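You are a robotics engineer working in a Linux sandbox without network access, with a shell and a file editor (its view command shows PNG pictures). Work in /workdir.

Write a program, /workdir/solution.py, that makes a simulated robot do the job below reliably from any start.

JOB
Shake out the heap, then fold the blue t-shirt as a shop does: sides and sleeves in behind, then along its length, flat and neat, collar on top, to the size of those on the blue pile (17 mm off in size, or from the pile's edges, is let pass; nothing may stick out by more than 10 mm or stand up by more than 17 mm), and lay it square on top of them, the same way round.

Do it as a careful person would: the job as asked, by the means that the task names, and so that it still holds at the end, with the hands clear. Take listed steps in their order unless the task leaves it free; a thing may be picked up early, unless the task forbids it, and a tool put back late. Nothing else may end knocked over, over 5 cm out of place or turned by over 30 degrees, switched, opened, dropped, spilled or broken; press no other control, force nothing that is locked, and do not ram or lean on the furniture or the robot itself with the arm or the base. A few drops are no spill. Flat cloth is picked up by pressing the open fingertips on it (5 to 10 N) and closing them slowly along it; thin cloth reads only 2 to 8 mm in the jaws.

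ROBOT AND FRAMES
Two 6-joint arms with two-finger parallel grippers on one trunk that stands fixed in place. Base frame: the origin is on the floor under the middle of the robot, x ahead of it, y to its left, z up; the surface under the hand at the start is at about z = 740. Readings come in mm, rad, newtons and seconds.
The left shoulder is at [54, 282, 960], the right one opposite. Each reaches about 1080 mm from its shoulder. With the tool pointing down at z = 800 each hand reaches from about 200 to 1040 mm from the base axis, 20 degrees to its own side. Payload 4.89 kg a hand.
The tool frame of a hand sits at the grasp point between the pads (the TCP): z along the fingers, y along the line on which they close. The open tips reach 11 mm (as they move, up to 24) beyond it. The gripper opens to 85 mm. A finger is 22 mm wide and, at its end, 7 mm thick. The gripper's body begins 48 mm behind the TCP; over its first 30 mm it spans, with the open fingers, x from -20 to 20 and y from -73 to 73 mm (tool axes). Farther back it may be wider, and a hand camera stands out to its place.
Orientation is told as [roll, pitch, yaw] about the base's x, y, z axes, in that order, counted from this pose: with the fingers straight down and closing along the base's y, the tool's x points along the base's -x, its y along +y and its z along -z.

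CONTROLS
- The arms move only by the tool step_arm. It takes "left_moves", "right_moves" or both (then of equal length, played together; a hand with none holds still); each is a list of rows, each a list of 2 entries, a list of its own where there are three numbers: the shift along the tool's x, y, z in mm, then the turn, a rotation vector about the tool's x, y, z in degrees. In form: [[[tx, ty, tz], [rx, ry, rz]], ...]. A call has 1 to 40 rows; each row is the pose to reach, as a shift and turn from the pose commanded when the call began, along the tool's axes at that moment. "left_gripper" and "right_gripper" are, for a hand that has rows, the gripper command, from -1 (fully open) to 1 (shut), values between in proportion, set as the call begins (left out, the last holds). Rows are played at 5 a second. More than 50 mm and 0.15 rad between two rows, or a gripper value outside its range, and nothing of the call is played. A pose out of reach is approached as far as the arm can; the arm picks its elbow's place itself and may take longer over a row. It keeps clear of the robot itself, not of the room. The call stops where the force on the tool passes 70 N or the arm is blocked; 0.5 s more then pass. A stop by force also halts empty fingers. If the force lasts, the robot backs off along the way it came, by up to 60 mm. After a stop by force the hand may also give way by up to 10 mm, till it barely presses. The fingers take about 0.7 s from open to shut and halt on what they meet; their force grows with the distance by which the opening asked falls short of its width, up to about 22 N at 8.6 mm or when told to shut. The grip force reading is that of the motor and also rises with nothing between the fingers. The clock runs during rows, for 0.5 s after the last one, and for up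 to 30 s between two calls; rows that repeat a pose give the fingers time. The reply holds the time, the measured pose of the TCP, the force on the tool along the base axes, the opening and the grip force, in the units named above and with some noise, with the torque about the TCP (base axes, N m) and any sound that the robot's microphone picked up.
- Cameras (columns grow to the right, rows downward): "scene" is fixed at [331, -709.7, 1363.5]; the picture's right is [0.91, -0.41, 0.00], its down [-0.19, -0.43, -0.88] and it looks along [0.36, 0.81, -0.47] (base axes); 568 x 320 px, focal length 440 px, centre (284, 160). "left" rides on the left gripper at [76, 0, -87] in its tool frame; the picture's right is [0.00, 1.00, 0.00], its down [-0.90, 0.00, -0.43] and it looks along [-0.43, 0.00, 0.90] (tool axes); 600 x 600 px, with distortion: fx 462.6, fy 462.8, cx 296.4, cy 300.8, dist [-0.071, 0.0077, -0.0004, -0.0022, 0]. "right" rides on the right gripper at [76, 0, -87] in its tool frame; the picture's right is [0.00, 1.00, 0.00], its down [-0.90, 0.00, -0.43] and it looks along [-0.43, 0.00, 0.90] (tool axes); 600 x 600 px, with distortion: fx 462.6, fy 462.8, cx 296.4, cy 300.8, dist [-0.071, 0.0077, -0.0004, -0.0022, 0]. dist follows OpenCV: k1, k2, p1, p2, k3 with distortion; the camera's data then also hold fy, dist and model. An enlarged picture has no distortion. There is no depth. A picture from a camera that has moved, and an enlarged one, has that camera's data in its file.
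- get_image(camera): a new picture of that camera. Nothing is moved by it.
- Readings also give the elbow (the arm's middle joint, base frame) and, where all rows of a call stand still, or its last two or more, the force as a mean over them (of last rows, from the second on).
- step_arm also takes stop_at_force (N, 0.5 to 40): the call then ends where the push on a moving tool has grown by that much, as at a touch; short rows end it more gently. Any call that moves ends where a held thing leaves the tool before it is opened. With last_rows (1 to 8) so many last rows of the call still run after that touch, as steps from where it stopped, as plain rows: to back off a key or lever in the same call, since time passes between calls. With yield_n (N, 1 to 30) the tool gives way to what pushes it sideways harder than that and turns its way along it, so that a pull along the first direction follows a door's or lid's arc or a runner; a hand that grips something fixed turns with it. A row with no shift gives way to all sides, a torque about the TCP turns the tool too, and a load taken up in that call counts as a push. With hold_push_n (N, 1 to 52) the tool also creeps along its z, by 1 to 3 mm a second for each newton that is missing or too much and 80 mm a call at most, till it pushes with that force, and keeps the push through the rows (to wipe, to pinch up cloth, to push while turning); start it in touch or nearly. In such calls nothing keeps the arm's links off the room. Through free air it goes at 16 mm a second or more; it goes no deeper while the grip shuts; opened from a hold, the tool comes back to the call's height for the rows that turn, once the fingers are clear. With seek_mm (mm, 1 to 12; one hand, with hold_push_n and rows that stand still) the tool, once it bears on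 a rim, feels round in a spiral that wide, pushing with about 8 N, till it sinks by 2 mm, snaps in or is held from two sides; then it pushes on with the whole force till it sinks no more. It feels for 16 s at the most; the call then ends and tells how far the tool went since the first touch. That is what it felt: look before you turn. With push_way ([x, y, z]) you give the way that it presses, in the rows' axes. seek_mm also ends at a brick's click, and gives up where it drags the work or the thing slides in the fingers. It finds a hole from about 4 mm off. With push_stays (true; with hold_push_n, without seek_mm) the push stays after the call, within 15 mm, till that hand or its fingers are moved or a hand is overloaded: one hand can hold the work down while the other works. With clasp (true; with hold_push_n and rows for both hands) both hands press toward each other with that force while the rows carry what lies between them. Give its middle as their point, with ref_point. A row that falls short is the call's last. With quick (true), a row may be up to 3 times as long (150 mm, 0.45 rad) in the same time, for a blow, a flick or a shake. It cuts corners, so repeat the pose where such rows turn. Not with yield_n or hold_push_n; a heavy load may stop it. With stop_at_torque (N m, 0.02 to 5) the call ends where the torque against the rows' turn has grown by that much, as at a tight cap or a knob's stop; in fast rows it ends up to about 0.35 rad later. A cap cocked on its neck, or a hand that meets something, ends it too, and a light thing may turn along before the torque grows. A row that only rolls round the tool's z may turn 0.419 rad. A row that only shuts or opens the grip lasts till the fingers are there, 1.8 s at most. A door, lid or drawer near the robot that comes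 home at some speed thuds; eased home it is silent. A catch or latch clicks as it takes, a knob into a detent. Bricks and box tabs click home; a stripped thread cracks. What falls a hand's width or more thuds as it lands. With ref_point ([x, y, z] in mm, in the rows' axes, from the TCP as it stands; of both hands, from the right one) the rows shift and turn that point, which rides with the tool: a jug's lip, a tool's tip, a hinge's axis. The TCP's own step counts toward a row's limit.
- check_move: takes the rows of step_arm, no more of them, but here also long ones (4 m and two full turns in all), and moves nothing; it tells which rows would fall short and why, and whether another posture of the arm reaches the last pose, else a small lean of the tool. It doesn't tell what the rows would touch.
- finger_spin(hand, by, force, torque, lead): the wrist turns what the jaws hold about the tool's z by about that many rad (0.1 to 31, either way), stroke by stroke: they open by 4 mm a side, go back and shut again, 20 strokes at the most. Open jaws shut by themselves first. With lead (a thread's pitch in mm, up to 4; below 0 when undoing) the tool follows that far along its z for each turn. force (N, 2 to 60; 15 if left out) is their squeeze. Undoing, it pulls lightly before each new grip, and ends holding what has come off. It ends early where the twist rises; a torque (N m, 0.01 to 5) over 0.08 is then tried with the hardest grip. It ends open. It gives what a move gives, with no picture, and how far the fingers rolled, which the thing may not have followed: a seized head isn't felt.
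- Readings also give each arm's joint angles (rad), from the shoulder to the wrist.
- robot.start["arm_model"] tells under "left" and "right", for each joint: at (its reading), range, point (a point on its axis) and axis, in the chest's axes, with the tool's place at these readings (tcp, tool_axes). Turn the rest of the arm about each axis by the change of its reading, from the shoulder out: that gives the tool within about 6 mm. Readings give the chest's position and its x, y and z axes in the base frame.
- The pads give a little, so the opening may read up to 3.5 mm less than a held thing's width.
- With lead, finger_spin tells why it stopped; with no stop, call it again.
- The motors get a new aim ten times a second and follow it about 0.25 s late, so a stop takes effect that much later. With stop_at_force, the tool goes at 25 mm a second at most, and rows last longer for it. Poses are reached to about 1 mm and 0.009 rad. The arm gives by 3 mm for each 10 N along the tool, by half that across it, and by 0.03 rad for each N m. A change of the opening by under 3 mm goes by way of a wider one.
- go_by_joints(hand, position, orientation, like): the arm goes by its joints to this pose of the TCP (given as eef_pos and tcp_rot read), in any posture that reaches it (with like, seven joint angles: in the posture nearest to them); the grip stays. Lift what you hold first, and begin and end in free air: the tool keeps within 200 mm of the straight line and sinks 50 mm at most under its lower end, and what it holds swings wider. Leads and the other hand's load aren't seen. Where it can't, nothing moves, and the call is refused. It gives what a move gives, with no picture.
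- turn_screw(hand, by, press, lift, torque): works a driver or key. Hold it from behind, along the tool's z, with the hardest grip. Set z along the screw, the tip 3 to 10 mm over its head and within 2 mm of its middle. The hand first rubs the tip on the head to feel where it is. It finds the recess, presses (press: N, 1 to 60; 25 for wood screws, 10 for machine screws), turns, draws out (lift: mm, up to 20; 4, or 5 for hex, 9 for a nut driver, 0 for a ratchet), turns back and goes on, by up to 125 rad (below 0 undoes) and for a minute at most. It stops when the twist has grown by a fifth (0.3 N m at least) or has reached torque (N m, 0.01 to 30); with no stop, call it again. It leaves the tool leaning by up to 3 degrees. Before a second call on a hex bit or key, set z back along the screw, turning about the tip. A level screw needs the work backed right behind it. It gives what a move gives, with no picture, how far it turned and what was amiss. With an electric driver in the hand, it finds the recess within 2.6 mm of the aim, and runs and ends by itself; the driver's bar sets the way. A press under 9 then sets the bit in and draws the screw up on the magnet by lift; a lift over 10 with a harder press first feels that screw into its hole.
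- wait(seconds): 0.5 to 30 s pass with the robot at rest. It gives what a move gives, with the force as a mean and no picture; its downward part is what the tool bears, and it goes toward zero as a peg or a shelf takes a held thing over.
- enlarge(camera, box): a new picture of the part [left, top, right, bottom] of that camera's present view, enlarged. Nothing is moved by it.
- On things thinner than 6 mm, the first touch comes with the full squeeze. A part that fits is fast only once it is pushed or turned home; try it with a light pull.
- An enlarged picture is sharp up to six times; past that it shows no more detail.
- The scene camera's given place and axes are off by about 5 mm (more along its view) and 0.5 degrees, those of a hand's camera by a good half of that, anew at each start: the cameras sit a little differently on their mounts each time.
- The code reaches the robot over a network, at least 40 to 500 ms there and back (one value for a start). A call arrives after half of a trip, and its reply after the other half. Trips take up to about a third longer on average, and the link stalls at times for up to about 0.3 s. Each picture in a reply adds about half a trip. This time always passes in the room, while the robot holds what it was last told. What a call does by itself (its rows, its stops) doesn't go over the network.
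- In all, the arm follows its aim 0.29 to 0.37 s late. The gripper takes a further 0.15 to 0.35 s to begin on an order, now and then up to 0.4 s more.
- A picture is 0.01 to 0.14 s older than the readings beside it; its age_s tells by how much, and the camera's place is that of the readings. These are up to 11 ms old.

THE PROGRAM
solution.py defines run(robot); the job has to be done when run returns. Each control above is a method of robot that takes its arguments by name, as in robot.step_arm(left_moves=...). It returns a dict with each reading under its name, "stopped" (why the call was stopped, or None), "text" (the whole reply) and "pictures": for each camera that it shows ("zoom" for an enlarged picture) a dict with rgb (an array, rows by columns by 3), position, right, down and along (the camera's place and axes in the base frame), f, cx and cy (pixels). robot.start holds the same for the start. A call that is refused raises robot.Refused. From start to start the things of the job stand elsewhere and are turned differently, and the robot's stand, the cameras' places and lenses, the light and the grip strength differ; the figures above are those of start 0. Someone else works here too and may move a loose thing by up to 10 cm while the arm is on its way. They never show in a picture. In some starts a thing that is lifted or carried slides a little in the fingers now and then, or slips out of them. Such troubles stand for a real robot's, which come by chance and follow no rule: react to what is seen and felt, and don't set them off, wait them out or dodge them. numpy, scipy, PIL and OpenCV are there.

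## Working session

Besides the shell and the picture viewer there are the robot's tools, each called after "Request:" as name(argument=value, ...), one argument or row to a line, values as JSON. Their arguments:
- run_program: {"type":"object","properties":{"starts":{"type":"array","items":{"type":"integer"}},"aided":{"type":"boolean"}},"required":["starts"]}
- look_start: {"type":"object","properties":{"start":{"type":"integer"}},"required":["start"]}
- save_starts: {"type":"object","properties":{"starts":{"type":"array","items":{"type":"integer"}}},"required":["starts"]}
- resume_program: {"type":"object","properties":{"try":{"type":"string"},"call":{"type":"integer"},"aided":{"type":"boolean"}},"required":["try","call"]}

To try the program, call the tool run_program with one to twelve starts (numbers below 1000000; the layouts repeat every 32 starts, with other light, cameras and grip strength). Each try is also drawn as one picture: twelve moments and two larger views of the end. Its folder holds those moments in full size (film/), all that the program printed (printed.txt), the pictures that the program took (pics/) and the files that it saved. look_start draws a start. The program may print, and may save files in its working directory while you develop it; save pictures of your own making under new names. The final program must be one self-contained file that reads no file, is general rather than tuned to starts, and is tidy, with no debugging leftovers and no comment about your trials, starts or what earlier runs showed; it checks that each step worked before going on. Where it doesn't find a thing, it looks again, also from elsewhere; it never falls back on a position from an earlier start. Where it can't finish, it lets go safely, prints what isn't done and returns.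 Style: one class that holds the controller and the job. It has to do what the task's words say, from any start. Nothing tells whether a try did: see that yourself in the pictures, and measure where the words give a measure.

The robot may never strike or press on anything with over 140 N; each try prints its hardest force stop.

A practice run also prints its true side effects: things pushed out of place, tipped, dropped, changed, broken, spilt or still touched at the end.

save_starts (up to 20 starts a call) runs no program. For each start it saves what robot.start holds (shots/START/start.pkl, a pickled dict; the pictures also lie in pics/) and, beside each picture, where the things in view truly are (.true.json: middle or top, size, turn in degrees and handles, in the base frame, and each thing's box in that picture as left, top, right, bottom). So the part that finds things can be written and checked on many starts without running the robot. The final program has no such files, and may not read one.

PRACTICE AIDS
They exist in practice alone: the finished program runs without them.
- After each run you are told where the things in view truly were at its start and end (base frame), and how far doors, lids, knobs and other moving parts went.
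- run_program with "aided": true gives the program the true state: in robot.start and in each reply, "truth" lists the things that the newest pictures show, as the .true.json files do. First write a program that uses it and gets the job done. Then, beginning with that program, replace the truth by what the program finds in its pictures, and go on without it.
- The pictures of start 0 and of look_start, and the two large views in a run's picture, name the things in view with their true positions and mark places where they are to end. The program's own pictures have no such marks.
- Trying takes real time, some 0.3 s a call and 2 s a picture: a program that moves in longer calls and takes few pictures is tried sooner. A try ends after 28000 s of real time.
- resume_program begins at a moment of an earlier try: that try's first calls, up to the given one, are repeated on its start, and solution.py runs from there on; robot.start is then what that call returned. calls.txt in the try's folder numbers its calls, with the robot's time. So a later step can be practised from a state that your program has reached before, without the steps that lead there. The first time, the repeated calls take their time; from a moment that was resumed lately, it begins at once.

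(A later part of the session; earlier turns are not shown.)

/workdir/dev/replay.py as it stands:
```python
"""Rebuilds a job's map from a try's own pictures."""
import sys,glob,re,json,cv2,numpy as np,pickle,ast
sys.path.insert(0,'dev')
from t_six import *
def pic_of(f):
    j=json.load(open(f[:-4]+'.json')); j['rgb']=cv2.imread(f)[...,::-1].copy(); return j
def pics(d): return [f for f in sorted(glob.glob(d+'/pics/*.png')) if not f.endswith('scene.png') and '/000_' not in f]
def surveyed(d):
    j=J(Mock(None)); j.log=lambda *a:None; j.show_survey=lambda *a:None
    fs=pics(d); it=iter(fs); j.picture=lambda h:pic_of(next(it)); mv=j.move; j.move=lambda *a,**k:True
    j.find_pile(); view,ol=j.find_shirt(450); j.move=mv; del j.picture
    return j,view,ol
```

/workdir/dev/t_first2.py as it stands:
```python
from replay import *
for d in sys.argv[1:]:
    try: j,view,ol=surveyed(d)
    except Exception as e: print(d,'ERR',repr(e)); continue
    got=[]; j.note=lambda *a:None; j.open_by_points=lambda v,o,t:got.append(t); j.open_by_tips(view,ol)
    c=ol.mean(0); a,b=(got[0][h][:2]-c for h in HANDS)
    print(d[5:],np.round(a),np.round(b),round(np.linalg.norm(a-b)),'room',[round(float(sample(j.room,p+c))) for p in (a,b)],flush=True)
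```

```bash
cd /workdir; sed -n 420,800p dev/tidy.py
```

```text
        return True

    def find_shirt(self, distance=650, height=4):
        """Top view and outline of the whole shirt."""
        for attempt in range(6):
            if self.seen_at is None:
                self.find_pile()
                continue
            pic = self.look(self.seen_at, distance)
            view = self.top_view(pic, height)
            on_pile = sample(view, to_table(self.pile, dotted(mirrored([(-85, 0), (-85, 70), (75, 70), (75, 0)]))))
            if self.is_wood(on_pile[None]).mean() > 0.15 and attempt < 3:
                self.find_pile()
                continue
            outline = self.on_table(self.chart(pic, view, height))
            if outline is None:
                self.seen_at = None
                continue
            unseen = cv2.dilate(np.uint8(view[..., 0] == 0), disc(3))
            self.seen_at = (outline.min(0) + outline.max(0)) / 2
            if sample(unseen, outline).sum() < 15 or attempt > 2:
                return view, outline
            distance = min(distance + 90, 760)
        raise RuntimeError("the shirt is not to be seen on the table")

    def find_pile(self):
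        for spots in (((490, 250), (490, -400)), ((560, 450), (560, -100)), ((640, 50), (600, -600))):
            if self.survey(spots):
                return
        raise RuntimeError("the blue pile is not to be seen")

    # ---------------------------------------------------------------- where to lay the shirt

    def best_frame(self, shape, holds, about):
        """The frame in which the shape lies clear of all things and the hands reach their holds (u, v, reach)."""
        origins = np.argwhere(self.room[::8, ::8] > -12) * 8 + MAP_ORIGIN
        origins = origins[origins[:, 0] < 850]
        rim = dotted(shape, 35)
        best = (np.inf, None)
        for angle in np.radians(np.arange(-24, 25, 4)):
            turned = (vec(0, 0), heading(about + angle))
            clear = sample(self.room, origins[:, None] + to_table(turned, np.vstack([rim, (rim[::3] + rim.mean(0)) / 2])))
            cost = 2 * np.maximum(-clear.min(1), 0) + 0.4 * (np.maximum(35 - clear, 0) ** 2).mean(1) + 16 * abs(angle)
            for u, v, reach in holds:
                ends = sorted(to_table(turned, [(u, v), (u, -v)]), key=lambda p: -p[1])
                for hand, end in zip(HANDS, ends):
                    own, other = (np.linalg.norm(origins + end - self.base[h][:2], axis=1) for h in (hand, OTHER[hand]))
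                    cost += (np.maximum(own - reach, 0) / 40) ** 2 + np.maximum(own - reach - 115, 0)
                    cost += (np.maximum(340 - other, 0) / 35) ** 2 + (np.maximum(260 - own, 0) / 30) ** 2
            frame, cost = (origins[cost.argmin()], turned[1]), cost.min()
            for u, v, _ in holds * int(cost < best[0]):
                ends = sorted(to_table(frame, [(u, v), (u, -v)]), key=lambda p: -p[1])
                cost += 15 * max(q[4:] @ q[4:] for q in self.abreast(np.mean(ends, 0), frame[1], v, 0).values())
            if cost < best[0]:
                best = (cost, frame)
        return best[1]

    def folding_spot(self):
        """Where the open shirt has room, its collar toward the robot."""
        shirt = mirrored([(-24, 0), (-24, HALF_BODY), (225, HALF_BODY), (238, 195), (285, 245), (325, 255), (390, 130), (404, 56), (404, 0)])
        return self.best_frame(shirt, [(5, 68, 880), (395, 68, 880), (385, 145, 880), (-30, 145, 920)], np.pi)

    def passing_spot(self):
        """Where the shirt can be laid by its hem, to be taken by its shoulders next."""
        shirt = mirrored([(5, 0), (5, HALF_BODY), (235, HALF_BODY), (270, 205), (350, 205), (390, 130), (404, 56), (404, 0)])
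        return self.best_frame(shirt, [(30, 145, 900), (385, 145, 880), (450, 145, 900)], np.pi)

    def open_spot(self):
        """Where there is room for the shirt held by its cuffs, which end at u = 355."""
        return self.best_frame(mirrored([(20, 0), (20, 185), (260, 200), (300, 262), (380, 262), (380, 0)]),
                               [(355, 230, 880), (50, 145, 880)], 0.0)

    # ---------------------------------------------------------------- the shirt's shape

    @staticmethod
    def settle(tree, frame, model):
        """Moves the frame till the model's points lie on the outline; gives their distances too."""
        for within in np.geomspace(40, 6, 25):
            points = to_table(frame, model)
            gaps, index = tree.query(points)
            weight = 1 / (1 + (gaps / within) ** 2) ** 2
            here, there = np.average(points, 0, weight), np.average(tree.data[index], 0, weight)
            a, b = points - here, tree.data[index] - there
            angle = np.arctan2(weight @ (a[:, 0] * b[:, 1] - a[:, 1] * b[:, 0]), weight @ (a * b).sum(1))
            frame = (to_table((there, heading(angle)), frame[0] - here), heading(bearing(frame[1]) + angle))
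        return frame, tree.query(to_table(frame, model))[0]

    def recognise(self, outline):
        """("flat", frame) for a shirt lying open, ("hem", frame) if just its hem end does, else (None, None)."""
        tree, inside = cKDTree(outline), region(outline)
        hem_end = dotted(mirrored([(0, 0), (0, HALF_BODY), (110, HALF_BODY)])[[2, 1, 4, 3]])
        sides = np.vstack([dotted(BODY[1:]), dotted(BODY[1:]) * (1, -1)])
        hem, yoke = dotted([(0, -150), (0, 150)]), dotted(mirrored(YOKE))
        corners = cv2.approxPolyDP(np.float32(outline), 9, True)[:, 0].astype(float)
        flats, hems = [(0, None)], [(0, None)]
        for skip in (1, 2, 3):
            for a, b in zip(corners, np.roll(corners, -skip, 0)):
                if not 150 < np.linalg.norm(b - a) < 350:
                    continue
                axis = normal(unit(b - a))
                axis *= np.sign(axis @ (outline.mean(0) - a))
                cut = to_table((a, axis), dotted([(60, -400), (60, 400)], 2))
                cut = cut[sample(inside, cut)]
                if len(cut) < 130:
                    continue
                frame, gaps = self.settle(tree, (cut.mean(0) - 60 * axis, axis), hem_end)
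                beside = sample(inside, to_table(frame, mirrored([(20, 190), (50, 190), (80, 190)])))
                hems.append(((gaps < 9).mean() - beside.mean(), frame))
                frame, gaps = self.settle(tree, frame, np.vstack([sides, hem, yoke]))
                flats.append((min((gaps[:len(sides)] < 10).mean(), (gaps[-len(yoke):] < 14).mean() + 0.15,
                                  (gaps[len(sides):-len(yoke)] < 35).mean()), frame))
        flat, hem = max(flats, key=lambda f: f[0]), max(hems, key=lambda f: f[0])
        return ("flat", flat[1]) if flat[0] > 0.75 else ("hem", hem[1]) if hem[0] > 0.78 else (None, None)

    def as_laid(self, outline):
        """The frame of a shirt that lies at full length where it was laid, though its sides curl in; else None."""
        u, v = to_frame(self.laid_in, outline).T
        if np.ptp(u) < 385 or abs(u.min()) > 60 or np.ptp(v[u < u.min() + 80]) < 230:
            return None
        hem = np.nanmedian([self.edge(outline, self.laid_in, line, False) for line in range(-100, 101, 25)])
        return to_table(self.laid_in, (hem, v.mean())), self.laid_in[1]

    def toward_neck(self, outline, frame):
        """The frame turned to pass midway between the collar's two points, which stand out of the outline."""
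        top = np.float32(np.nan_to_num([self.edge(outline, frame, v, True, 2) for v in range(-120, 121, 2)]))
        proud = (cv2.GaussianBlur(top, (0, 0), 1.2) - cv2.GaussianBlur(top, (0, 0), 5)).ravel()
        middles = np.arange(-12, 13)
        v = 2 * middles[(proud[middles + 34] + proud[middles + 86]).argmax()]
        return frame[0], unit(to_table(frame, (LENGTH, v)) - frame[0])

    def find_yoke(self, outline, guess):
        """The shirt's frame as its collar and shoulders alone give it, if they lie about where guessed."""
        tree, yoke = cKDTree(outline), dotted(mirrored(YOKE), 5)
        best = (0.7, None)
        for shift in (-90, -60, -30, 0, 30):
            frame, gaps = self.settle(tree, (to_table(guess, (shift, 0)), guess[1]), yoke)
            score = (gaps[np.abs(yoke[:, 1]) < 85] < 8).mean()
            u, v = to_frame(guess, to_table(frame, (LENGTH, 0)))
            if score > best[0] and -110 < u - LENGTH < 55 and abs(v) < 50 and frame[1] @ guess[1] > 0.95:
                best = (score, frame)
        return best[1]

    @staticmethod
    def edge(outline, frame, v, upper, band=8):
        """How far along the frame the outline begins (or, if upper, ends) on the line at v."""
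        u, side = to_frame(frame, outline).T
        u = u[np.abs(side - v) < band]
        if not len(u):
            return np.nan
        return np.median(u[u > u.max() - band * 2]) if upper else np.median(u[u < u.min() + band * 2])

    def border(self, outline, frame, side, last):
        """That side's edge as a line: its v at the STATIONS, and how far the cloth strays from it."""
        u = np.arange(20.0, last, 12.0)
        v = np.nan_to_num([self.edge(outline, (frame[0], normal(frame[1])), -station, side > 0, 6) for station in u])
        line = np.polyfit(u, v, 1)
        return np.polyval(line, STATIONS), np.abs(v - np.polyval(line, u)).max()

    def centred(self, outline, frame, last):
        """The frame midway between both side edges, the widths at the STATIONS, and how far the edges stray."""
        (first, stray), (second, other_stray) = (self.border(outline, frame, side, last) for side in (1, -1))
        near, far = to_table(frame, np.stack([STATIONS, (first + second) / 2], 1))
        return (near, unit(far - near)), first - second, max(stray, other_stray)

    @staticmethod
    def cuff(outline, frame, side):
        """The outermost point of that sleeve: u, and its distance from the middle."""
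        local = to_frame(frame, outline) * (1, side)
        return local[(local[:, 1] - 1000 * (np.abs(local[:, 0] - 295) > 75)).argmax()]

    def flaws(self, outline, frame):
        """The area that shows of the smaller sleeve, and by how much the hem or the sides are out of line."""
        u, v = to_frame(frame, outline).T
        inside = to_frame(frame, np.argwhere(region(outline)) + MAP_ORIGIN)
        areas = [np.sum(side * inside[:, 1] > HALF_BODY + 4) for side in (1, -1)]
        hem = [self.edge(outline, frame, line, False) for line in range(-145, 146, 29)]
        sides = np.abs(v[(u > 20) & (u < 215)]) - HALF_BODY
        return min(areas), max(np.nan_to_num(np.abs(hem), nan=99).max(), sides.max(), -sides.min() - 9)

    @staticmethod
    def within(outline, tip):
        """The place to pinch that point of the outline."""
        inside = np.argwhere(region(outline)) + MAP_ORIGIN
        return tip + 13 * unit(inside[np.linalg.norm(inside - tip, axis=1) < 25].mean(0) - tip)

    @staticmethod
    def tips(outline):
        """Corners that stick out: (place to pinch, way into the cloth, sharpness)."""
        inside = np.argwhere(region(outline)[::2, ::2]) * 2 + MAP_ORIGIN
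        points = outline[::3]
        near = cKDTree(inside).query_ball_point(points, 32)
        sharp = 0.5 - np.array([len(n) for n in near]) * 4 / (np.pi * 32 ** 2)
        found = []
        for i in np.argsort(-sharp):
            if sharp[i] > 0.08 and all(np.linalg.norm(points[i] - tip[0]) > 45 for tip in found):
                inward = unit(inside[near[i]].mean(0) - points[i])
                found.append((points[i] + 14 * inward, inward, sharp[i]))
        return found

    # ---------------------------------------------------------------- handling cloth

    def still_there(self, hand, view, height):
        """Whether what lies under the hovering hand is as it was in that top view."""
        now = self.top_view(self.picture(hand), height, fingers_open=False)
        near = region(self.aim[hand][:2] + [50 * heading(a) for a in np.arange(0, 6.2, 0.4)])
        gone, come = ((self.is_blue(a) & self.is_wood(b))[near].mean() for a, b in ((view, now), (now, view)))
        return gone < 0.25 and come < 0.4

    def close_on_cloth(self, hands, inward):
        """Presses the open fingertips down and shuts them; a jaw that does not bite hard is shut anew.

        The finger that rests on the cloth drags it along as it shuts. Sliding inward first gives it that much slack.
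        """
        for _ in range(4):
            self.stay(hands, 2, hold_push_n=6)
            if all(self.state[h + "_ft_force"][2] > 2.5 for h in hands):
                break
        if inward is not None:
            closing = {h: axes(self.aim[h])[:2, 1] for h in hands}
            slide = {h: way * np.sign(way @ inward) * (self.state[h + "_grip_width"] / 2 - 1) for h, way in closing.items()}
            self.play({h: [shifted(self.aim[h], slide[h] * share) for share in (0.5, 1)] for h in hands}, hold_push_n=6)
        self.stay(hands, 1, grip=0, hold_push_n=6)
        for _ in range(2):
            weak = [h for h in self.holding(hands) if self.state[h + "_finger_force"] < 12]
            if weak:
                self.stay(weak, 1, grip=max(self.state[h + "_grip_width"] for h in weak) + 3.5, hold_push_n=6)
                self.stay(weak, 1, grip=0, hold_push_n=6)

    def pinch(self, targets, view, opening=36.0, aside=False, inward=None):
        """Takes the cloth at these poses, if it still lies there; lets go again unless every hand holds."""
        hands = list(targets)
        above = {h: shifted(targets[h], height=130) if h in targets else self.parked(h, aside) for h in HANDS}
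        if aside:
            self.move([{h: self.parked(h, h not in targets) for h in HANDS}])
        if not self.move([above], grip=opening, rest=1):
            return False
        if not all(self.still_there(h, view, q[2] - TABLE + 4) for h, q in targets.items()):
            return False
        empty = hands
        for wider in (0, 14):
            down = [{h: shifted(targets[h], height=z) for h in empty} for z in (52, 4)]
            if not self.move(down, step=[46, 12], grip=opening + wider):
                break
            self.close_on_cloth(empty, inward)
            empty = [h for h in hands if h not in self.holding()]
            if not empty:
                return True
        self.release(hands, opening)
        return False

    def release(self, hands, opening=36.0, onward=(0.0, 0.0)):
        """Opens the jaws, brushes the pinched edge flat in the way onward and draws the fingers out lengthwise."""
        self.stay(hands, 1, grip=opening)
        self.let_go_at = np.array([self.aim[h][:2] for h in hands])
        brushed = self.offset(hands, onward, 3)
        self.move([{h: shifted(q, height=up) - vec(*back * axes(q)[:, 2], 0, 0, 0) for h, q in brushed.items()}
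                   for back, up in ((0, 0), (30, 0), (60, 45))], step=[10, 20, 46])
        self.come_free(hands)

    def clings(self, hand):
        """Whether cloth shows at the open fingertips."""
        blue = self.is_blue(self.picture(hand)["rgb"][335:470], depth=1.5)
        return max(blue[:, 60:200].sum(), blue[:, -200:-60].sum()) > 400

    def come_free(self, hands):
        """Raises the open fingers till they show against the room beyond the table, and works the jaws if cloth clings."""
        x, y = np.mean([self.aim[h][:2] for h in hands], 0)
        half = np.clip(self.span() / 2 - 20, 105, 200) * (len(hands) - 1)
        raised = {h: pose((np.clip(x, 500, 600), y + SIDE[h] * half), 260, 0, (0.6, 0)) for h in hands}
        for _ in range(4):
            self.move([raised], grip=85)
            caught = [h for h in hands if self.clings(h)]
            if not caught:
                return
            for grip in (0, 85):
                self.stay(caught, 1, grip=grip)

    def carry(self, stages, **options):
        """A move with cloth in the jaws; False if it was cut short or the cloth was lost."""
        return self.move(stages, grip=0, **options) and len(self.holding(stages[0])) == len(stages[0])

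    def shake(self, hands):
        low, high = self.offset(hands, height=-45), self.offset(hands, height=20)
        rows = {h: [high[h], low[h], high[h], low[h], self.aim[h], self.aim[h]] for h in hands}
        return self.play(rows, 0, quick=True) and len(self.holding(hands)) == len(hands)

    def abreast(self, middle, way, half, height):
        """Both hands side by side across that way, the jaws closing along it as nearly as the wrists allow."""
        across = normal(way) * np.sign(way[0])
        poses = {}
        for hand in HANDS:
            xy = middle + SIDE[hand] * half * across
            yaw = min(bearing(across), bearing(across) - np.pi, key=lambda a: abs(a - self.aim[hand][3]))
            yaw = np.clip(yaw, *self.azimuth(hand, xy) + vec(-2.9, 2.9))
            poses[hand] = pose(xy, height, yaw, -SIDE[hand] * splay(2 * half) * across)
        return self.eased(poses)

    def span(self):
        return float(np.linalg.norm(self.aim["left"][:2] - self.aim["right"][:2]))

    def hoist(self, hands, middle, height):
        """Lifts the cloth off the table, moving in over its middle so that it is not dragged."""
        inward = middle - np.mean([self.aim[h][:2] for h in hands], 0)
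        for far in (1, 0.6, 0.3, 0):
            stages = [self.eased(self.offset(hands, inward * far * share, height * rise)) for share, rise in ((0.35, 0.35), (0.9, 0.85))]
            if all(self.stretch(h, q) < 800 for h, q in stages[-1].items()):
                break
        return stages

    def tauten(self, most, slack):
        """Draws the hands apart till the cloth between them pulls, and gives a little back."""
        across = unit(self.aim["left"][:2] - self.aim["right"][:2])
        self.carry([{h: shifted(self.aim[h], SIDE[h] * across * max(1, most - self.span()) / 2) for h in HANDS}], stop_at_force=2.5)
        return self.carry([{h: shifted(self.aim[h], -SIDE[h] * across * slack / 2) for h in HANDS}])

    def drape(self, end, way, hang, short=0.0, hem_first=False):
        """Lays the cloth that hangs from both hands flat behind them; the hands stop that short of end.

        A hem is let come to rest clear of the table, so that it lands trailing and is not tucked under.
        """
        half = self.span() / 2
        back, up, rest = (45, 30, 3) if hem_first else (35, 8, 0)
        if not self.carry([self.abreast(end - way * (hang + back), way, half, hang + up)], rest=rest):
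            return False
        stages = [self.abreast(end - way * (hang * (1 - share) - slack + 10), way, half, hang * (1 - share) + slack - 15)
                  for share, slack in ((0.05, 22), (0.3, 28), (0.6, 26), (0.88, 14))]
        end = end - way * short
        free = sample(self.room, to_table((end, way), [(25, half), (25, -half)])).min() > 0
        if not self.carry(stages + [self.abreast(end, way, half - 3, 10 if free or way[0] < 0 else 45)], step=[30, 40, 46, 46, 25]):
            return False
        self.release(HANDS)
        self.seen_at = end - way * hang / 2
        return True

    def put_down(self):
        """Lays whatever the hands still hold in a line over the free table, and opens them."""
        frame = self.open_spot()
        held = self.holding()
        self.seen_at, self.laid_in = to_table(frame, (190, 0)), None
        if len(held) == 2:
            half = self.span() / 2
            self.move([self.abreast(to_table(frame, (u, 0)), frame[1], half, z) for u, z in ((100, 300), (330, 15))], grip=0)
        elif held:
            hand, other = held[0], OTHER[held[0]]
            start, end = to_table(frame, [(200, -SIDE[hand] * 150), (200, SIDE[hand] * 215)])
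            if self.stretch(hand, self.reachable(hand, pose(start, 540))) > 790:
                start = to_table(frame, (200, 0))
            yaw = self.aim[hand][3]
            top = self.reachable(hand, shifted(self.aim[hand], height=TABLE + 540 - self.aim[hand][2]))
            self.move([{other: shifted(self.aim[other], height=60)}], grip=50)
            self.move([{hand: top, other: self.parked(other, aside=True)}])
            self.carry([{hand: self.reachable(hand, pose(start, 540, yaw))}])
            self.shake([hand])
            self.carry([{hand: self.reachable(hand, q)} for q in (pose(start, 490, yaw), pose(end, 25, yaw))])
        self.release(held or HANDS, 50)

    # ---------------------------------------------------------------- shaking out

    def open_by_points(self, view, outline, targets):
        """Takes the cloth at two places, draws it taut between them, shakes it and lays it down."""
        frame = self.open_spot()
        if not self.pinch(targets, view, 40):
            return
        self.laid_in = None
        top = self.abreast(to_table(frame, (100, 0)), frame[1], max(80.0, self.span() / 2 - 20), 520)
        done = self.carry(self.hoist(HANDS, outline.mean(0), 520) + [top])
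        for _ in range(2):
            done = done and self.tauten(500, 20) and self.shake(HANDS)
        if not (done and self.drape(to_table(frame, (355, 0)), frame[1], 325)):
            self.put_down()

    def open_by_tips(self, view, outline):
        """Opens the shirt by two sharp corners far apart, one of them far from where it was last held."""
        pairs = []
        for a, b in permutations(self.tips(outline), 2):
            gap = a[0] - b[0]
            if np.linalg.norm(gap) > 160 and gap[1] > 0.45 * np.linalg.norm(gap):
                worth = min(gap[1], 300) + 500 * (a[2] + b[2]) - 100 * (min(a[2], b[2]) < 0.14)
                if self.let_go_at is not None:
                    worth += min(cKDTree(self.let_go_at).query([a[0], b[0]])[0].max(), 300) + self.random.uniform(0, 80)
                pairs.append((worth, a, b))
```

```bash
cd /workdir; sed -n 800,1220p dev/tidy.py
```

```text
                pairs.append((worth, a, b))
        for (_, a, b), slack in product(sorted(pairs, key=lambda pair: -pair[0]), (0.3, 0.9)):
            targets = self.grasp_poses([a[0], b[0]], [normal(a[1]), normal(b[1])], slack)
            if targets:
                self.open_by_points(view, outline, targets)
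                return True
        return False

    def open_by_cuffs(self, view, outline, frame):
        """Opens a shirt whose sleeves hang down along its sides."""
        u, v = to_frame(frame, outline).T
        cuffs = [outline[(side * v - 0.3 * u - 1000 * (np.abs(u - 285) > 45)).argmax()] for side in (1, -1)]
        places = sorted((self.within(outline, cuff) for cuff in cuffs), key=lambda p: -p[1])
        targets = self.grasp_poses(places, [frame[1]] * 2, 0.9) if abs(frame[1][0]) > 0.5 else None
        if targets:
            self.open_by_points(view, outline, targets)
        return bool(targets)

    def open_by_corners(self, view, outline):
        """Opens the shirt by two square corners that have a straight edge as long as the hem between them."""
        tree = cKDTree(outline)
        for (a, into_a, sharp_a), (b, into_b, sharp_b) in permutations(self.tips(outline), 2):
            along = unit(a - b)
            square = min(sharp_a, sharp_b) > 0.14 and all(0.28 < c < 0.93 for c in (-into_a @ along, into_b @ along))
            straight = tree.query(dotted([a - 14 * into_a, b - 14 * into_b]))[0].max() < 17
            if along[1] > 0.25 and 248 < np.linalg.norm(a - b) < 305 and square and straight:
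                targets = self.grasp_poses([a, b], [normal(along)] * 2, 0.9)
                if targets:
                    self.open_by_edge(view, outline, targets, self.passing_spot(), 6, short=25)
                    return True
        return False

    def open_by_one_tip(self, view, outline, height=0.0):
        """Takes one corner, shakes the cloth out from it and lays it in a line, that corner to the other side."""
        middle = outline.mean(0)
        for place, inward, _ in sorted(self.tips(outline), key=lambda tip: -tip[2] - self.random.uniform(0, 0.15)):
            hand = "right" if place[1] > middle[1] else "left"
            target = self.grasp_pose(hand, place, normal(inward), 0.0, slack=1.2, height=height)
            if target is not None:
                if self.pinch({hand: target}, view, 40, aside=True):
                    self.carry(self.hoist([hand], middle, 540))
                    self.put_down()
                return
        raise RuntimeError("the shirt lies out of reach")

    def edge_poses(self, frame, places, inward, slack, height=0.0):
        """Grasp poses for two places of an edge across the frame; set deeper in the cloth where there is no room."""
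        for deeper in (0, 18):
            points = to_table(frame, np.array(places) + (inward * deeper, 0))
            if not np.isfinite(points).all():
                break
            points = points[np.argsort(-points[:, 1])]
            across = unit(points[0] - points[1])
            targets = self.grasp_poses(points, [normal(across)] * 2, slack, height) if across[1] > 0.35 else None
            if targets:
                return targets
        return None

    def open_by_edge(self, view, outline, targets, spot, level, short=0.0):
        """Takes two places of the hem or the shoulders (at u = level), shakes the shirt and lays it in the spot."""
        if not self.pinch(targets, view):
            return
        way, span = spot[1] * np.sign(level - LENGTH / 2), self.span()
        end, hang = to_table(spot, (level, 0)), max(level, LENGTH - level) - 6
        top = self.abreast(end - way * (hang - 50), way, span / 2 - 2, hang + 75)
        self.laid_in = (to_table(spot, (short, 0)), spot[1])
        if not (self.carry(self.hoist(HANDS, outline.mean(0), hang + 75) + [top]) and self.tauten(span + 30, 6)
                and self.shake(HANDS) and self.drape(end, way, hang, short, hem_first=level > LENGTH / 2)):
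            self.put_down()

    def open_by_hem(self, view, outline, frame):
        """Opens the shirt by its hem, taken as near to the corners as there is room."""
        for pair in sorted(product((145, 120, 95), (-145, -120, -95)), key=lambda pair: pair[1] - pair[0]):
            places = [(self.edge(outline, frame, v, False) + 6, v) for v in pair]
            targets = all(u < 45 for u, _ in places) and self.edge_poses(frame, places, 1, 0.9)
            if targets:
                self.open_by_edge(view, outline, targets, self.passing_spot(), 6, short=25)
                return True
        return False

    def shoulder(self, outline, frame, side):
        """Where to pinch that shoulder: as far out as its seam lies open; by the collar if it is folded in."""
        seam_u, seam_v = np.array(YOKE[1::-1] + SLEEVE[:1:-1]).T
        for v in range(145, 100, -10):
            u = self.edge(outline, frame, side * v, True)
            if u > np.interp(v, seam_v, seam_u) - (22 if v > 120 else 55):
                return min(u - 6, 392), side * v
        return self.edge(outline, frame, side * 62, True), side * 62

    def open_by_shoulders(self, view, outline, frame, places, height=0.0):
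        targets = self.edge_poses(frame, places, -1, 1.2, height)
        if targets:
            self.open_by_edge(view, outline, targets, self.folding_spot(), np.mean(places, 0)[0])
        return bool(targets)

    def unfold(self, view, outline, frame, height=0.0):
        """Takes a folded shirt on both sides of its collar and lets it fall open."""
        ends = [self.edge(outline, frame, v, True) for v in (66, -66)]
        frame = (to_table(frame, (np.mean(ends) + 10 - LENGTH, 0)), frame[1])
        places = [(self.edge(outline, frame, v, True) - 14, v) for v in (66, -66)]
        if not self.open_by_shoulders(view, outline, frame, places, height) and height:
            self.open_by_one_tip(view, outline, height)

    def open_sleeves(self, view, outline, frame):
        """Draws both cuffs out along the table if a sleeve lies tucked in; False where that is not called for."""
        cuffs = {side: self.cuff(outline, frame, side) for side in sorted((1, -1), key=lambda s: -s * frame[1][0])}
        if to_frame(frame, outline)[:, 0].max() < 400 or not any(175 < v < 230 for _, v in cuffs.values()):
            return False
        places = [self.within(outline, to_table(frame, (u, side * v))) for side, (u, v) in cuffs.items()]
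        targets = self.grasp_poses(places, [frame[1]] * 2, 0.9) if abs(frame[1][0]) > 0.5 else None
        if targets and self.pinch(targets, view, 32):
            ends = [to_table(frame, (u + np.clip(312 - u, -25, 35), side * max(v - 8, 236 * (v > 172))))
                    for side, (u, v) in cuffs.items()]
            across = unit(ends[0] - ends[1])
            if self.carry([self.offset(HANDS, height=18)]):
                self.carry([self.eased({h: pose(end, 22, targets[h][3]) for h, end in zip(HANDS, ends)})], stop_at_force=3)
                self.carry([{h: shifted(self.aim[h], -8 * SIDE[h] * across, -10) for h in HANDS}])
            self.release(HANDS, 24)
        return bool(targets)

    def lies_ready(self, outline, frame, tries):
        """Whether the open shirt is fit to be folded; a little less is asked after each try."""
        sleeve, body = self.flaws(outline, frame)
        clear = sample(self.room, to_table(frame, mirrored(BODY))).min() > -12
        return clear and frame[1][0] < -0.85 and sleeve > 4000 - 700 * tries and body < 13 + 2 * tries

    def next_step(self, view, outline, frame, yoke, steps):
        """Does the step that opens the shirt best, and names it. frame and yoke are None where not made out."""
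        last, lays = steps[-1], [step for step in steps if step != "sleeves"]
        shoulders = yoke and [self.shoulder(outline, yoke, side) for side in (1, -1)]
        bare = yoke and min(abs(v) for _, v in shoulders) > 120 and lays[-2:] != ["shoulders"] * 2
        if frame and last != "sleeves" and steps[-6:].count("sleeves") < 2 and self.open_sleeves(view, outline, frame):
            return "sleeves"
        if yoke and (bare or last in ("hem", "sleeves")) and self.open_by_shoulders(view, outline, yoke, shoulders):
            return "shoulders"
        if frame and lays[-3:] != ["hem"] * 3 and self.open_by_hem(view, outline, frame):
            return "hem"
        if yoke and last != "cuffs" and self.open_by_cuffs(view, outline, yoke):
            return "cuffs"
        if last not in ("none", "hem") and self.open_by_corners(view, outline):
            return "hem"
        if lays[-3:] != ["tips"] * 3 and self.open_by_tips(view, outline):
            return "tips"
        self.open_by_one_tip(view, outline)
        return "one tip"

    def shake_out(self):
        """Spreads the shirt face down, collar near and sleeves open; gives its view, outline and frame."""
        steps, tries = ["none"], 0
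        while len(steps) < 25:
            view, outline = self.find_shirt(450 if self.let_go_at is None else 650)
            state, frame = self.recognise(outline)
            face_up = self.is_print(view, region(outline)).sum() > 800
            if not frame and not face_up and self.laid_in and steps[-1] in ("hem", "sleeves", "shoulders"):
                frame = self.as_laid(outline)
            guess = frame or self.laid_in
            yoke = self.find_yoke(outline, guess) if guess and (state == "flat" or not face_up) else None
            if state == "flat" and not face_up and steps[-1] not in ("hem", "sleeves"):
                if self.lies_ready(outline, frame, tries):
                    return view, outline, self.toward_neck(outline, frame)
                tries += 1
            if frame and not yoke and (state == "flat" or steps[-1] == "sleeves"):
                yoke = (to_table(frame, (min(to_frame(frame, outline)[:, 0].max() - LENGTH, 0), 0)), frame[1])
            if state == "flat" and abs(frame[1][0]) > 0.5 and face_up != (frame[1][0] > 0):
                self.open_by_one_tip(view, outline)
                steps.append("one tip")
            else:
                steps.append(self.next_step(view, outline, frame, yoke, steps))
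        raise RuntimeError("the shirt would not lie flat")

    # ---------------------------------------------------------------- folding

    def corner_move(self, outline, frame, side, line):
        """(start, end, landing height) that fold the corner of the hem in along that line."""
        u = np.nan_to_num(self.edge(outline, frame, side * 135, False)) + 14
        local = to_frame(frame, outline) * (1, side)
        v = local[np.abs(local[:, 0] - u - 18) < 18, 1].max(initial=100) - 7
        return (*to_table(frame, [(u, side * v), (u + 2, side * (2 * line - v + 5))]), 14)

    def cuff_move(self, outline, frame, side, line, reach, deeper=0):
        """The same for the cuff, which lay that far out while the shirt was flat."""
        u, v = self.cuff(outline, frame, side) - (0, 12)
        out = max(v, reach - 12)
        end = max(u, CUFF[0]), side * (2 * line - min(out, (out + CUFF[1]) / 2) + 5 + deeper)
        return (*to_table(frame, [(u, side * (v - deeper)), end]), 16 if side > 0 else 22)

    def fold_poses(self, moves):
        """{hand: (grasp pose, move)} for one move or for two at once; None if the hands cannot do them."""
        if len(moves) == 1:
            start, end, _ = moves[0]
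            hand = self.nearest_hand(start, end)
            target = self.grasp_pose(hand, start, end - start, 0.0, slack=0.9)
            return None if target is None else {hand: (target, moves[0])}
        cuff, corner = moves
        moves = [corner, cuff] if cuff[0][1] + cuff[1][1] < -100 else [cuff, corner]
        targets = self.grasp_poses([start for start, _, _ in moves], [end - start for start, end, _ in moves], 0.6)
        ends = self.eased({h: pose(end, 0) for h, (_, end, _) in zip(HANDS, moves)})
        if not targets or any(np.linalg.norm(q[4:]) > 0.95 for q in ends.values()):
            return None
        return {h: (targets[h], move) for h, move in zip(HANDS, moves)}

    def turn_over(self, view, plan):
        """Pinches an edge of the cloth and carries it over in an arc; False if it could not be taken."""
        inward = plan and unit(sum(end - start for _, (start, end, _) in plan.values()))
        if not plan or not self.pinch({h: target for h, (target, _) in plan.items()}, view, 30, inward=inward):
            return False
        ways = {h: (self.aim[h][:2], end - self.aim[h][:2], landing, target[3]) for h, (target, (_, end, landing)) in plan.items()}
        arc = [self.eased({h: pose(start + way * share, 2 + np.linalg.norm(way) * rise + (landing - 2) * settle, yaw)
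                           for h, (start, way, landing, yaw) in ways.items()})
               for share, rise, settle in ((0.1, 0.25, 0), (0.28, 0.42, 0), (0.5, 0.485, 0), (0.72, 0.4, 0.3), (0.9, 0.2, 0.8), (1, 0, 1))]
        arc[-1] = {h: shifted(q, height=14 * np.sin(np.linalg.norm(q[4:]))) for h, q in arc[-1].items()}
        self.carry(arc, step=30, rest=1)
        self.release(list(plan), 18, 26 * inward)
        return True

    def fold_side(self, view, outline, frame, side, line):
        """Folds a side in along the line (its distance at the STATIONS); gives the new view and outline, or None.

        Both hands take cuff and corner at once where they reach; else one takes the corner first.
        """
        corner, reach = self.corner_move(outline, frame, side, line[0]), self.cuff(outline, frame, side)[1]
        plan = self.fold_poses([self.cuff_move(outline, frame, side, line[1], reach), corner]) if side < 0 else None
        if not plan:
            if not self.turn_over(view, self.fold_poses([corner])):
                return None
            view, outline = self.find_shirt(600, 6)
            plans = (self.fold_poses([self.cuff_move(outline, frame, side, line[1], reach, deeper)]) for deeper in (0, 15, 30))
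            plan = next(filter(None, plans), None)
        return self.find_shirt(600, 6) if self.turn_over(view, plan) else None

    def fold_sides(self, view, outline, frame):
        """Folds both sides and sleeves in; gives the strip's view, outline and frame, or None if it is not neat."""
        self.laid_in = frame
        seen = self.fold_side(view, outline, frame, 1, FIRST_FOLD)
        if not seen:
            return None
        first, stray = self.border(seen[1], frame, 1, 375)
        if np.abs(first - FOLDS_APART / 2).max() < 18 + self.leeway and stray < 13 + self.leeway:
            seen = self.fold_side(*seen, frame, -1, FOLDS_APART - first) or self.find_shirt()
            strip, widths, stray = self.centred(seen[1], frame, 375)
            if (np.abs(widths - STRIP_WIDTH) < vec(20, 15) + self.leeway).all() and stray < 13 + self.leeway:
                self.laid_in = strip
                return (*seen, strip)
        self.unfold(*seen, frame)
        return None

    def fold_length(self, view, outline, frame):
        """Carries the hem over to the shoulders with both hands; gives the fold's frame, or None.

        The hem first goes straight up, which draws the collar out to where both arms have room.
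        """
        targets = self.edge_poses(frame, [(self.edge(outline, frame, v, False) + 8, v) for v in (65, -65)], 1, 0.3, 2)
        if not targets or not self.pinch(targets, view, 38):
            self.unfold(*self.find_shirt(), frame)
            return None
        neck = to_frame(frame, outline)[:, 0].max()
        flap = {h: neck - PACKET_LENGTH - to_frame(frame, q[:2])[0] for h, q in targets.items()}

        def arc(*stages):
            return [self.eased({h: shifted(q, to_table((0, frame[1]), (share * flap[h] + onward, share)), z)
                                for h, q in targets.items()}) for share, onward, z in stages]

        if not self.carry(arc((0, 5, 50), (0, 0, 165), (0.3, 0, 165), (0.65, 0, 160), (1.1, 0, 120)), step=30, rest=1):
            self.release(HANDS)
            return None
        seen = [to_frame(frame, o) for h in HANDS for o in outlines(self.is_blue(self.top_view(self.picture(h), 6, False)), 1500)]
        drawn = np.clip(neck - max((o[np.abs(o[:, 1]) < 80, 0].max(initial=0) for o in seen), default=0), 30, 130)
        self.carry(arc((2, -drawn - 68, 78), (2, -drawn - 46, 43), (2, -drawn - 30, 22)), step=25, rest=1)
        self.release(HANDS, 20, 24 * frame[1])
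        self.seen_at = to_table(frame, (neck - drawn - PACKET_LENGTH / 2, 0))
        return to_table(frame, (neck - drawn - PACKET_LENGTH, 0)), frame[1]

    # ---------------------------------------------------------------- stacking

    def measure_pile(self, hand):
        for _ in range(3):
            piles = self.pile_in(self.top_view(self.look(self.pile[0], 420, hand), PILE_HEIGHT - 3))
            piles = [pile for pile in piles if np.linalg.norm(pile[0] - self.pile[0]) < 40]
            if piles:
                self.pile = piles[0]
                return
            self.find_pile()
        raise RuntimeError("the blue pile is not to be seen")

    def measure_packet(self, hand, frame):
        """The packet's view, its frame, the places to pinch its fold and its length; None if it is not neat."""
        pic = self.look(to_table(frame, (PACKET_LENGTH / 2, 0)), 420, hand)
        view = self.top_view(pic, 12)
        outline = self.on_table(self.chart(pic, view, 12))
        if outline is None:
            return None
        fold = np.nan_to_num(np.median([self.edge(outline, frame, v, False) for v in range(-60, 61, 15)]), nan=99)
        frame, _, stray = self.centred(outline, (to_table(frame, (fold, 0)), frame[1]), 170)
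        u, v = to_frame(frame, outline).T
        length = min(PACKET_LENGTH - fold, u.max())
        filled = cv2.contourArea(np.float32(outline)) / (np.ptp(u) * np.ptp(v))
        errors = length - PACKET_LENGTH, u.max() - length - 8, np.ptp(v) - PILE_WIDTH - 5, stray
        if np.abs(errors).max() > 30 or filled < 0.72:
            return None
        return view, frame, [(self.edge(outline, frame, v, False) + 10, v) for v in (66, -66)], length

    def follow_pile(self, hand):
        """With the packet hanging over it, looks whether the pile has been moved."""
        for pile in self.pile_in(self.top_view(self.picture(hand), PILE_HEIGHT - 3, fingers_open=False)):
            if 15 < np.linalg.norm(pile[0] - self.pile[0]) < 130:
                self.pile = pile

    def transfer(self, hand, frame, length, height):
        """Lifts the packet, held by its fold, and draws it over the pile so that it lands face up."""
        half, end = self.span() / 2 + 1, 18 - length / 2

        def over(*stages):
            return [self.abreast(to_table(self.pile, (u, 0)), -self.pile[1], half, z) for u, z in stages]

        rise = [self.abreast(to_table(frame, (u, 0)), frame[1], half, z) for u, z in ((35, 80 + height), (110, 185 + height), (150, 295))]
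        self.laid_in = None
        done = self.carry(rise + over((120, 295)), step=35, rest=1)
        if done:
            self.follow_pile(hand)
            done = self.carry(over((165, 285), (160, 235), (70, 205), (0, 150), (end + 45, 92), (end + 20, 70), (end, 60)), step=22, rest=1)
        if not done and self.holding():
            self.put_down()
            return False
        self.release(HANDS, 30)
        return done or not self.fell_on_table(hand)

    def pat(self, hand):
        """Presses the packet down with the open fingertips where the sleeves lie under it."""
        self.move([{OTHER[hand]: self.parked(OTHER[hand])}])
        for u, opening in ((48, 85), (22, 85), (-4, 85), (35, 38), (8, 38)):
            over = pose(to_table(self.pile, (u, 0)), PILE_HEIGHT + 42, bearing(self.pile[1]))
            if not self.move([{hand: over}], grip=opening):
                return
            self.move([{hand: shifted(over, height=-50)}], step=8, stop_at_force=8)
            self.move([{hand: over}])

    def fell_on_table(self, hand):
        pic = self.look((self.pile[0] + self.seen_at) / 2, 720, hand)
        outline = self.on_table(self.chart(pic, self.top_view(pic, 4), 4))
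        if outline is not None:
            self.seen_at = outline.mean(0)
        return outline is not None

    def misfit(self, outline):
        """How far the packet is shifted on the pile, and by how much its outline exceeds what is neat."""
        u, v = to_frame(self.pile, outline).T
        near = np.nan_to_num(np.median([self.edge(outline, self.pile, line, False) for line in range(-60, 61, 15)]))
        stations = np.linspace(near + 22, u.max() - 26, 12)
        sides = np.array([[np.max(side * v[np.abs(u - station) < 8], initial=0) for station in stations] for side in (1, -1)])
        half, (left, right) = vec(PILE_LENGTH, PILE_WIDTH) / 2, np.median(sides, 1)
        over, under = vec(u.max(), left) - half, vec(-near, right) - half
        bulge, proud = (sides.max(1) - (left, right)).max(), (np.abs([u, v]).max(1) - half).max()
        return np.maximum(over, 0) - np.maximum(under, 0), max(bulge - 10, proud - 16, np.abs(over + under - 4).max() - 14)

    def stack(self, frame):
        """Lays the packet on the pile and checks it there: lays it anew if it is askew, takes it off if it is untidy."""
        hand = self.nearest_hand(frame[0], to_table(self.pile, (150, 0)))
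        self.measure_pile(hand)
        packet = self.measure_packet(hand, frame)
        if not packet:
            return False
        view, frame, places, length = packet
        for height in (0, PILE_HEIGHT, PILE_HEIGHT):
            targets = self.edge_poses(frame, places, 1, 0.0, height + 8)
            if not targets or not self.pinch(targets, view, 46):
                if height:
                    continue
                return False
            if not self.transfer(hand, frame, length, height):
                return False
            self.pat(hand)
            pic = self.look(self.pile[0], 420, hand)
            view = self.top_view(pic, PILE_HEIGHT + 17)
            outline = min(outlines(self.is_blue(view), 20000), key=lambda o: np.linalg.norm(o.mean(0) - self.pile[0]), default=None)
            if outline is None:
                return False
            printed = self.pile_in(self.top_view(pic, PILE_HEIGHT + 24))
            if not printed:
                self.open_by_one_tip(view, outline, PILE_HEIGHT)
                return False
            shift, excess = self.misfit(outline)
            turn = wrap(bearing(printed[0][1]) - bearing(self.pile[1]))
            axis = heading(bearing(self.pile[1]) + turn * (abs(turn) > 0.12))
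            frame, places = (to_table(self.pile, shift) - axis * PILE_LENGTH / 2, axis), [(10, 66), (10, -66)]
            if abs(to_frame(frame, printed[0][0])[1]) > 22 + self.leeway:
                break
            if np.abs(shift).max() < 15 and abs(turn) < 0.09 + self.leeway / 100:
                if excess < self.leeway:
                    return True
                break
        if self.leeway == LEEWAYS[-1]:
            raise RuntimeError("the shirt lies on the pile, but not as neatly as the others")
        self.unfold(view, outline, frame, PILE_HEIGHT + 8)
        return False

    # ---------------------------------------------------------------- the job

    def fold_and_stack(self):
        self.find_pile()
        for self.leeway in LEEWAYS:
            strip = self.fold_sides(*self.shake_out())
            fold = strip and self.fold_length(*strip)
            if fold and self.stack(fold):
                return
        raise RuntimeError("the shirt would not fold neatly")

    def run(self):
        try:
            self.fold_and_stack()
        except (RuntimeError, self.robot.Refused) as trouble:
            print(f"The job is not done: {trouble}.")
            if self.holding():
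                self.put_down()
        self.move([{h: self.parked(h) for h in HANDS}], grip=85)


def run(robot):
    ShirtFolder(robot).run()
```

```bash
cd /workdir; cat dev/tidy.sh; (time python3 dev/t_reach.py 19 23) 2>&1 | tail -30; (time python3 dev/t_first2.py runs/030_start*) 2>&1 | tail -30; (time python3 dev/t_eight.py) 2>&1 | tail -20
```

```text
cd /workdir; grep -v '#DBG' dev/main.py | cat -s > /tmp/t.py
python3 - <<'PY'
import re
s=''.join(l for l in open('/workdir/dev/main.py') if '#DBG' not in l)
s=re.sub(r'\n\n\n(    )',r'\n\n\1',s)
open('/workdir/dev/tidy.py','w').write(s)
PY
python3 -m py_compile dev/tidy.py
t19 0 0 [ 732. -428.] -156 tips:ok hem:ok(L1.17 S792 Y2.9) sleeves:ok shoulders:ok rehem:ok(L1.17 S802 Y2.9) side1:ok side2:ok length:ok transfer:ok
t23 0 0 [ 780. -356.] -160 tips:ok hem:ok sleeves:ok shoulders:ok rehem:ok side1:ok side2:ok length:ok transfer:ok

real	0m11.525s
user	0m11.324s
sys	0m0.451s
030_start16 [-91.  62.] [ 10. -94.] 186 room [85, 77]
030_start17 [-81.  79.] [  -7. -102.] 195 room [40, 104]
030_start18 [-80.  78.] [ -4. -98.] 192 room [84, 95]
030_start19 [-99.  54.] [ 20. -97.] 193 room [90, 65]
030_start20 [-78.  76.] [ -4. -96.] 187 room [60, 75]
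030_start21 [-83.  73.] [ -5. -99.] 189 room [42, 118]
030_start22 [-74.  81.] [-14. -99.] 190 room [68, 94]
030_start23 [-86.  69.] [  3. -99.] 190 room [60, 100]
030_start24 [-71.  87.] [-14. -99.] 195 room [51, 113]
030_start25 [-71.  82.] [-18. -97.] 187 room [28, 113]
030_start26 [-93.  64.] [ 11. -96.] 191 room [69, 67]
030_start27 [-70.  83.] [-20. -98.] 189 room [28, 30]

real	0m17.149s
user	0m16.468s
sys	0m1.311s
    RESULT edges [ 9.7 -2.2] [7.9 7.2] bulge 5.6 proud 12.5 width 187.1
174 (array([ 1.76525212, -7.22782409]), np.float64(-0.40506518401505787))
    RESULT edges [ 2.8 -5.1] [2.5 3.7] bulge 1.7 proud 7.9 width 180.6
175 (array([ 0.26368319, -3.67390696]), np.float64(-8.127856812219264))
    fit 0.9 1.0
    clings left 0 0
    clings right 0 0
 side False True
 cuff [[[319.0, 209.0], [319.0, -23.0]], [[319.0, 194.0], [319.0, -8.0]], [[319.0, 179.0], [319.0, 7.0]]]
    hem fold [np.float64(211.3606269137764), np.float64(203.19133674727405)] 426.9 drawn 30.0 [np.float64(12.752671862527166), np.float64(19.789683747329207)]
    clings left 0 0
    clings right 0 0
 fold (array([ 525.55604414, -343.2541589 ]), array([-0.88257014, -0.47018076]))
    clings left 0 0
    clings right 0 0
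 transfer True

real	0m4.013s
user	0m4.082s
sys	0m0.233s
```

```bash
cd /workdir; head -20 dev/patch9.py; tail -8 dev/patch9.py; awk 'length>130{print FILENAME": "FNR": "length": "$0}' dev/tidy.py; grep -n "while len(steps)" -A3 dev/main.py; grep -n "time_s" dev/*.py | head
```

```text
s=open('dev/main_v9.py').read()
def rep(a,b,n=1):
    global s
    assert s.count(a)==n,(s.count(a),a)
    s=s.replace(a,b)
def between(a,b,new):
    global s
    i=s.index(a); j=s.index(b,i); s=s[:i]+new+s[j:]
between('''        """Both hands side by side across''','''        return self.eased(poses)

    def span''','''        """Both hands side by side across that way, the jaws closing along it as nearly as the wrists allow."""
        across = normal(way) * np.sign(way[0])
        poses = {}
        for hand in HANDS:
            xy = middle + SIDE[hand] * half * across
            yaw = min(bearing(across), bearing(across) - np.pi, key=lambda a: abs(a - self.aim[hand][3]))
            yaw = np.clip(yaw, *self.azimuth(hand, xy) + vec(-2.9, 2.9))
            poses[hand] = pose(xy, height, yaw, -SIDE[hand] * splay(2 * half) * across)
''')
rep('''    def is_blue(view):
rep("self.find_shirt(650 if len(steps) > 1 or self.laid_in else 450)","self.find_shirt(450 if self.let_go_at is None else 650)")
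between("# It trails a little","# Measures across","")
rep("(u, DRIFT * (u - end))","(u, 0)")
rep("(share * flap[h] + onward, 2 * share)","(share * flap[h] + onward, share)")
rep("max(bulge - 10, proud - 16, (over + under).max() - 18)","max(bulge - 10, proud - 16, np.abs(over + under - 4).max() - 14)")
rep("""robot.start["arm_model"][h]["point"][0]
                     if "arm_model" in robot.start else vec(60, 420 * SIDE[h], 960) for h in HANDS}""","""robot.start["arm_model"][h]["point"][0] for h in HANDS}""")
open('dev/main.py','w').write(s)
dev/tidy.py: 280: 136:         poses = {h: self.grasp_pose(h, p, closing, bearing(across) - (1 + SIDE[h]) * np.pi / 2, partner, slack, height, -SIDE[h] * lean)
dev/tidy.py: 479: 141:         shirt = mirrored([(-24, 0), (-24, HALF_BODY), (225, HALF_BODY), (238, 195), (285, 245), (325, 255), (390, 130), (404, 56), (404, 0)])
dev/tidy.py: 724: 137:             stages = [self.eased(self.offset(hands, inward * far * share, height * rise)) for share, rise in ((0.35, 0.35), (0.9, 0.85))]
dev/tidy.py: 732: 132:         self.carry([{h: shifted(self.aim[h], SIDE[h] * across * max(1, most - self.span()) / 2) for h in HANDS}], stop_at_force=2.5)
dev/tidy.py: 748: 132:         if not self.carry(stages + [self.abreast(end, way, half - 3, 10 if free or way[0] < 0 else 45)], step=[30, 40, 46, 46, 25]):
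dev/tidy.py: 1006: 131:         ways = {h: (self.aim[h][:2], end - self.aim[h][:2], landing, target[3]) for h, (target, (_, end, landing)) in plan.items()}
dev/tidy.py: 1009: 139:                for share, rise, settle in ((0.1, 0.25, 0), (0.28, 0.42, 0), (0.5, 0.485, 0), (0.72, 0.4, 0.3), (0.9, 0.2, 0.8), (1, 0, 1))]
dev/tidy.py: 1114: 138:         rise = [self.abreast(to_table(frame, (u, 0)), frame[1], half, z) for u, z in ((35, 80 + height), (110, 185 + height), (150, 295))]
dev/tidy.py: 1119: 140:             done = self.carry(over((165, 285), (160, 235), (70, 205), (0, 150), (end + 45, 92), (end + 20, 70), (end, 60)), step=22, rest=1)
dev/tidy.py: 1173: 132:             outline = min(outlines(self.is_blue(view), 20000), key=lambda o: np.linalg.norm(o.mean(0) - self.pile[0]), default=None)
970:        while len(steps) < 25:
971-            view, outline = self.find_shirt(450 if self.let_go_at is None else 650)
972-            state, frame = self.recognise(outline)
973-            face_up = self.is_print(view, region(outline)).sum() > 800
dev/base.py:18:        print(tag,'t',l['time_s'],'stop',l['stopped'],*[f"{h[0]}: {l[h+'_eef_pos']} {l[h+'_tcp_rot']} F{l[h+'_ft_force']} w{l[h+'_grip_width']} g{l[h+'_finger_force']}" for h in('left','right')])
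dev/core.py:70:        print(f"[{s['time_s']:.1f} s, real {time.time() - self.t0:.0f}] {tag}",
dev/debug.py:32:        print(f"[{s['time_s']:.0f}s r{time.time() - self.t0:.0f} c{self.robot.calls}] {tag}",
dev/m1.py:3:    t0 = job.state["time_s"]
dev/m1.py:6:        if tag.startswith("step") and job.state["time_s"] > t0 + 380: raise RuntimeError("time")
dev/m2.py:3:    t0 = job.state["time_s"]
dev/m2.py:6:        if tag.startswith("step") and job.state["time_s"] > t0 + 740: raise RuntimeError("time")
dev/mock.py:31:        s.rel+=rel; s.t+=.2*len(rows)+.8; st['time_s']=s.t
```

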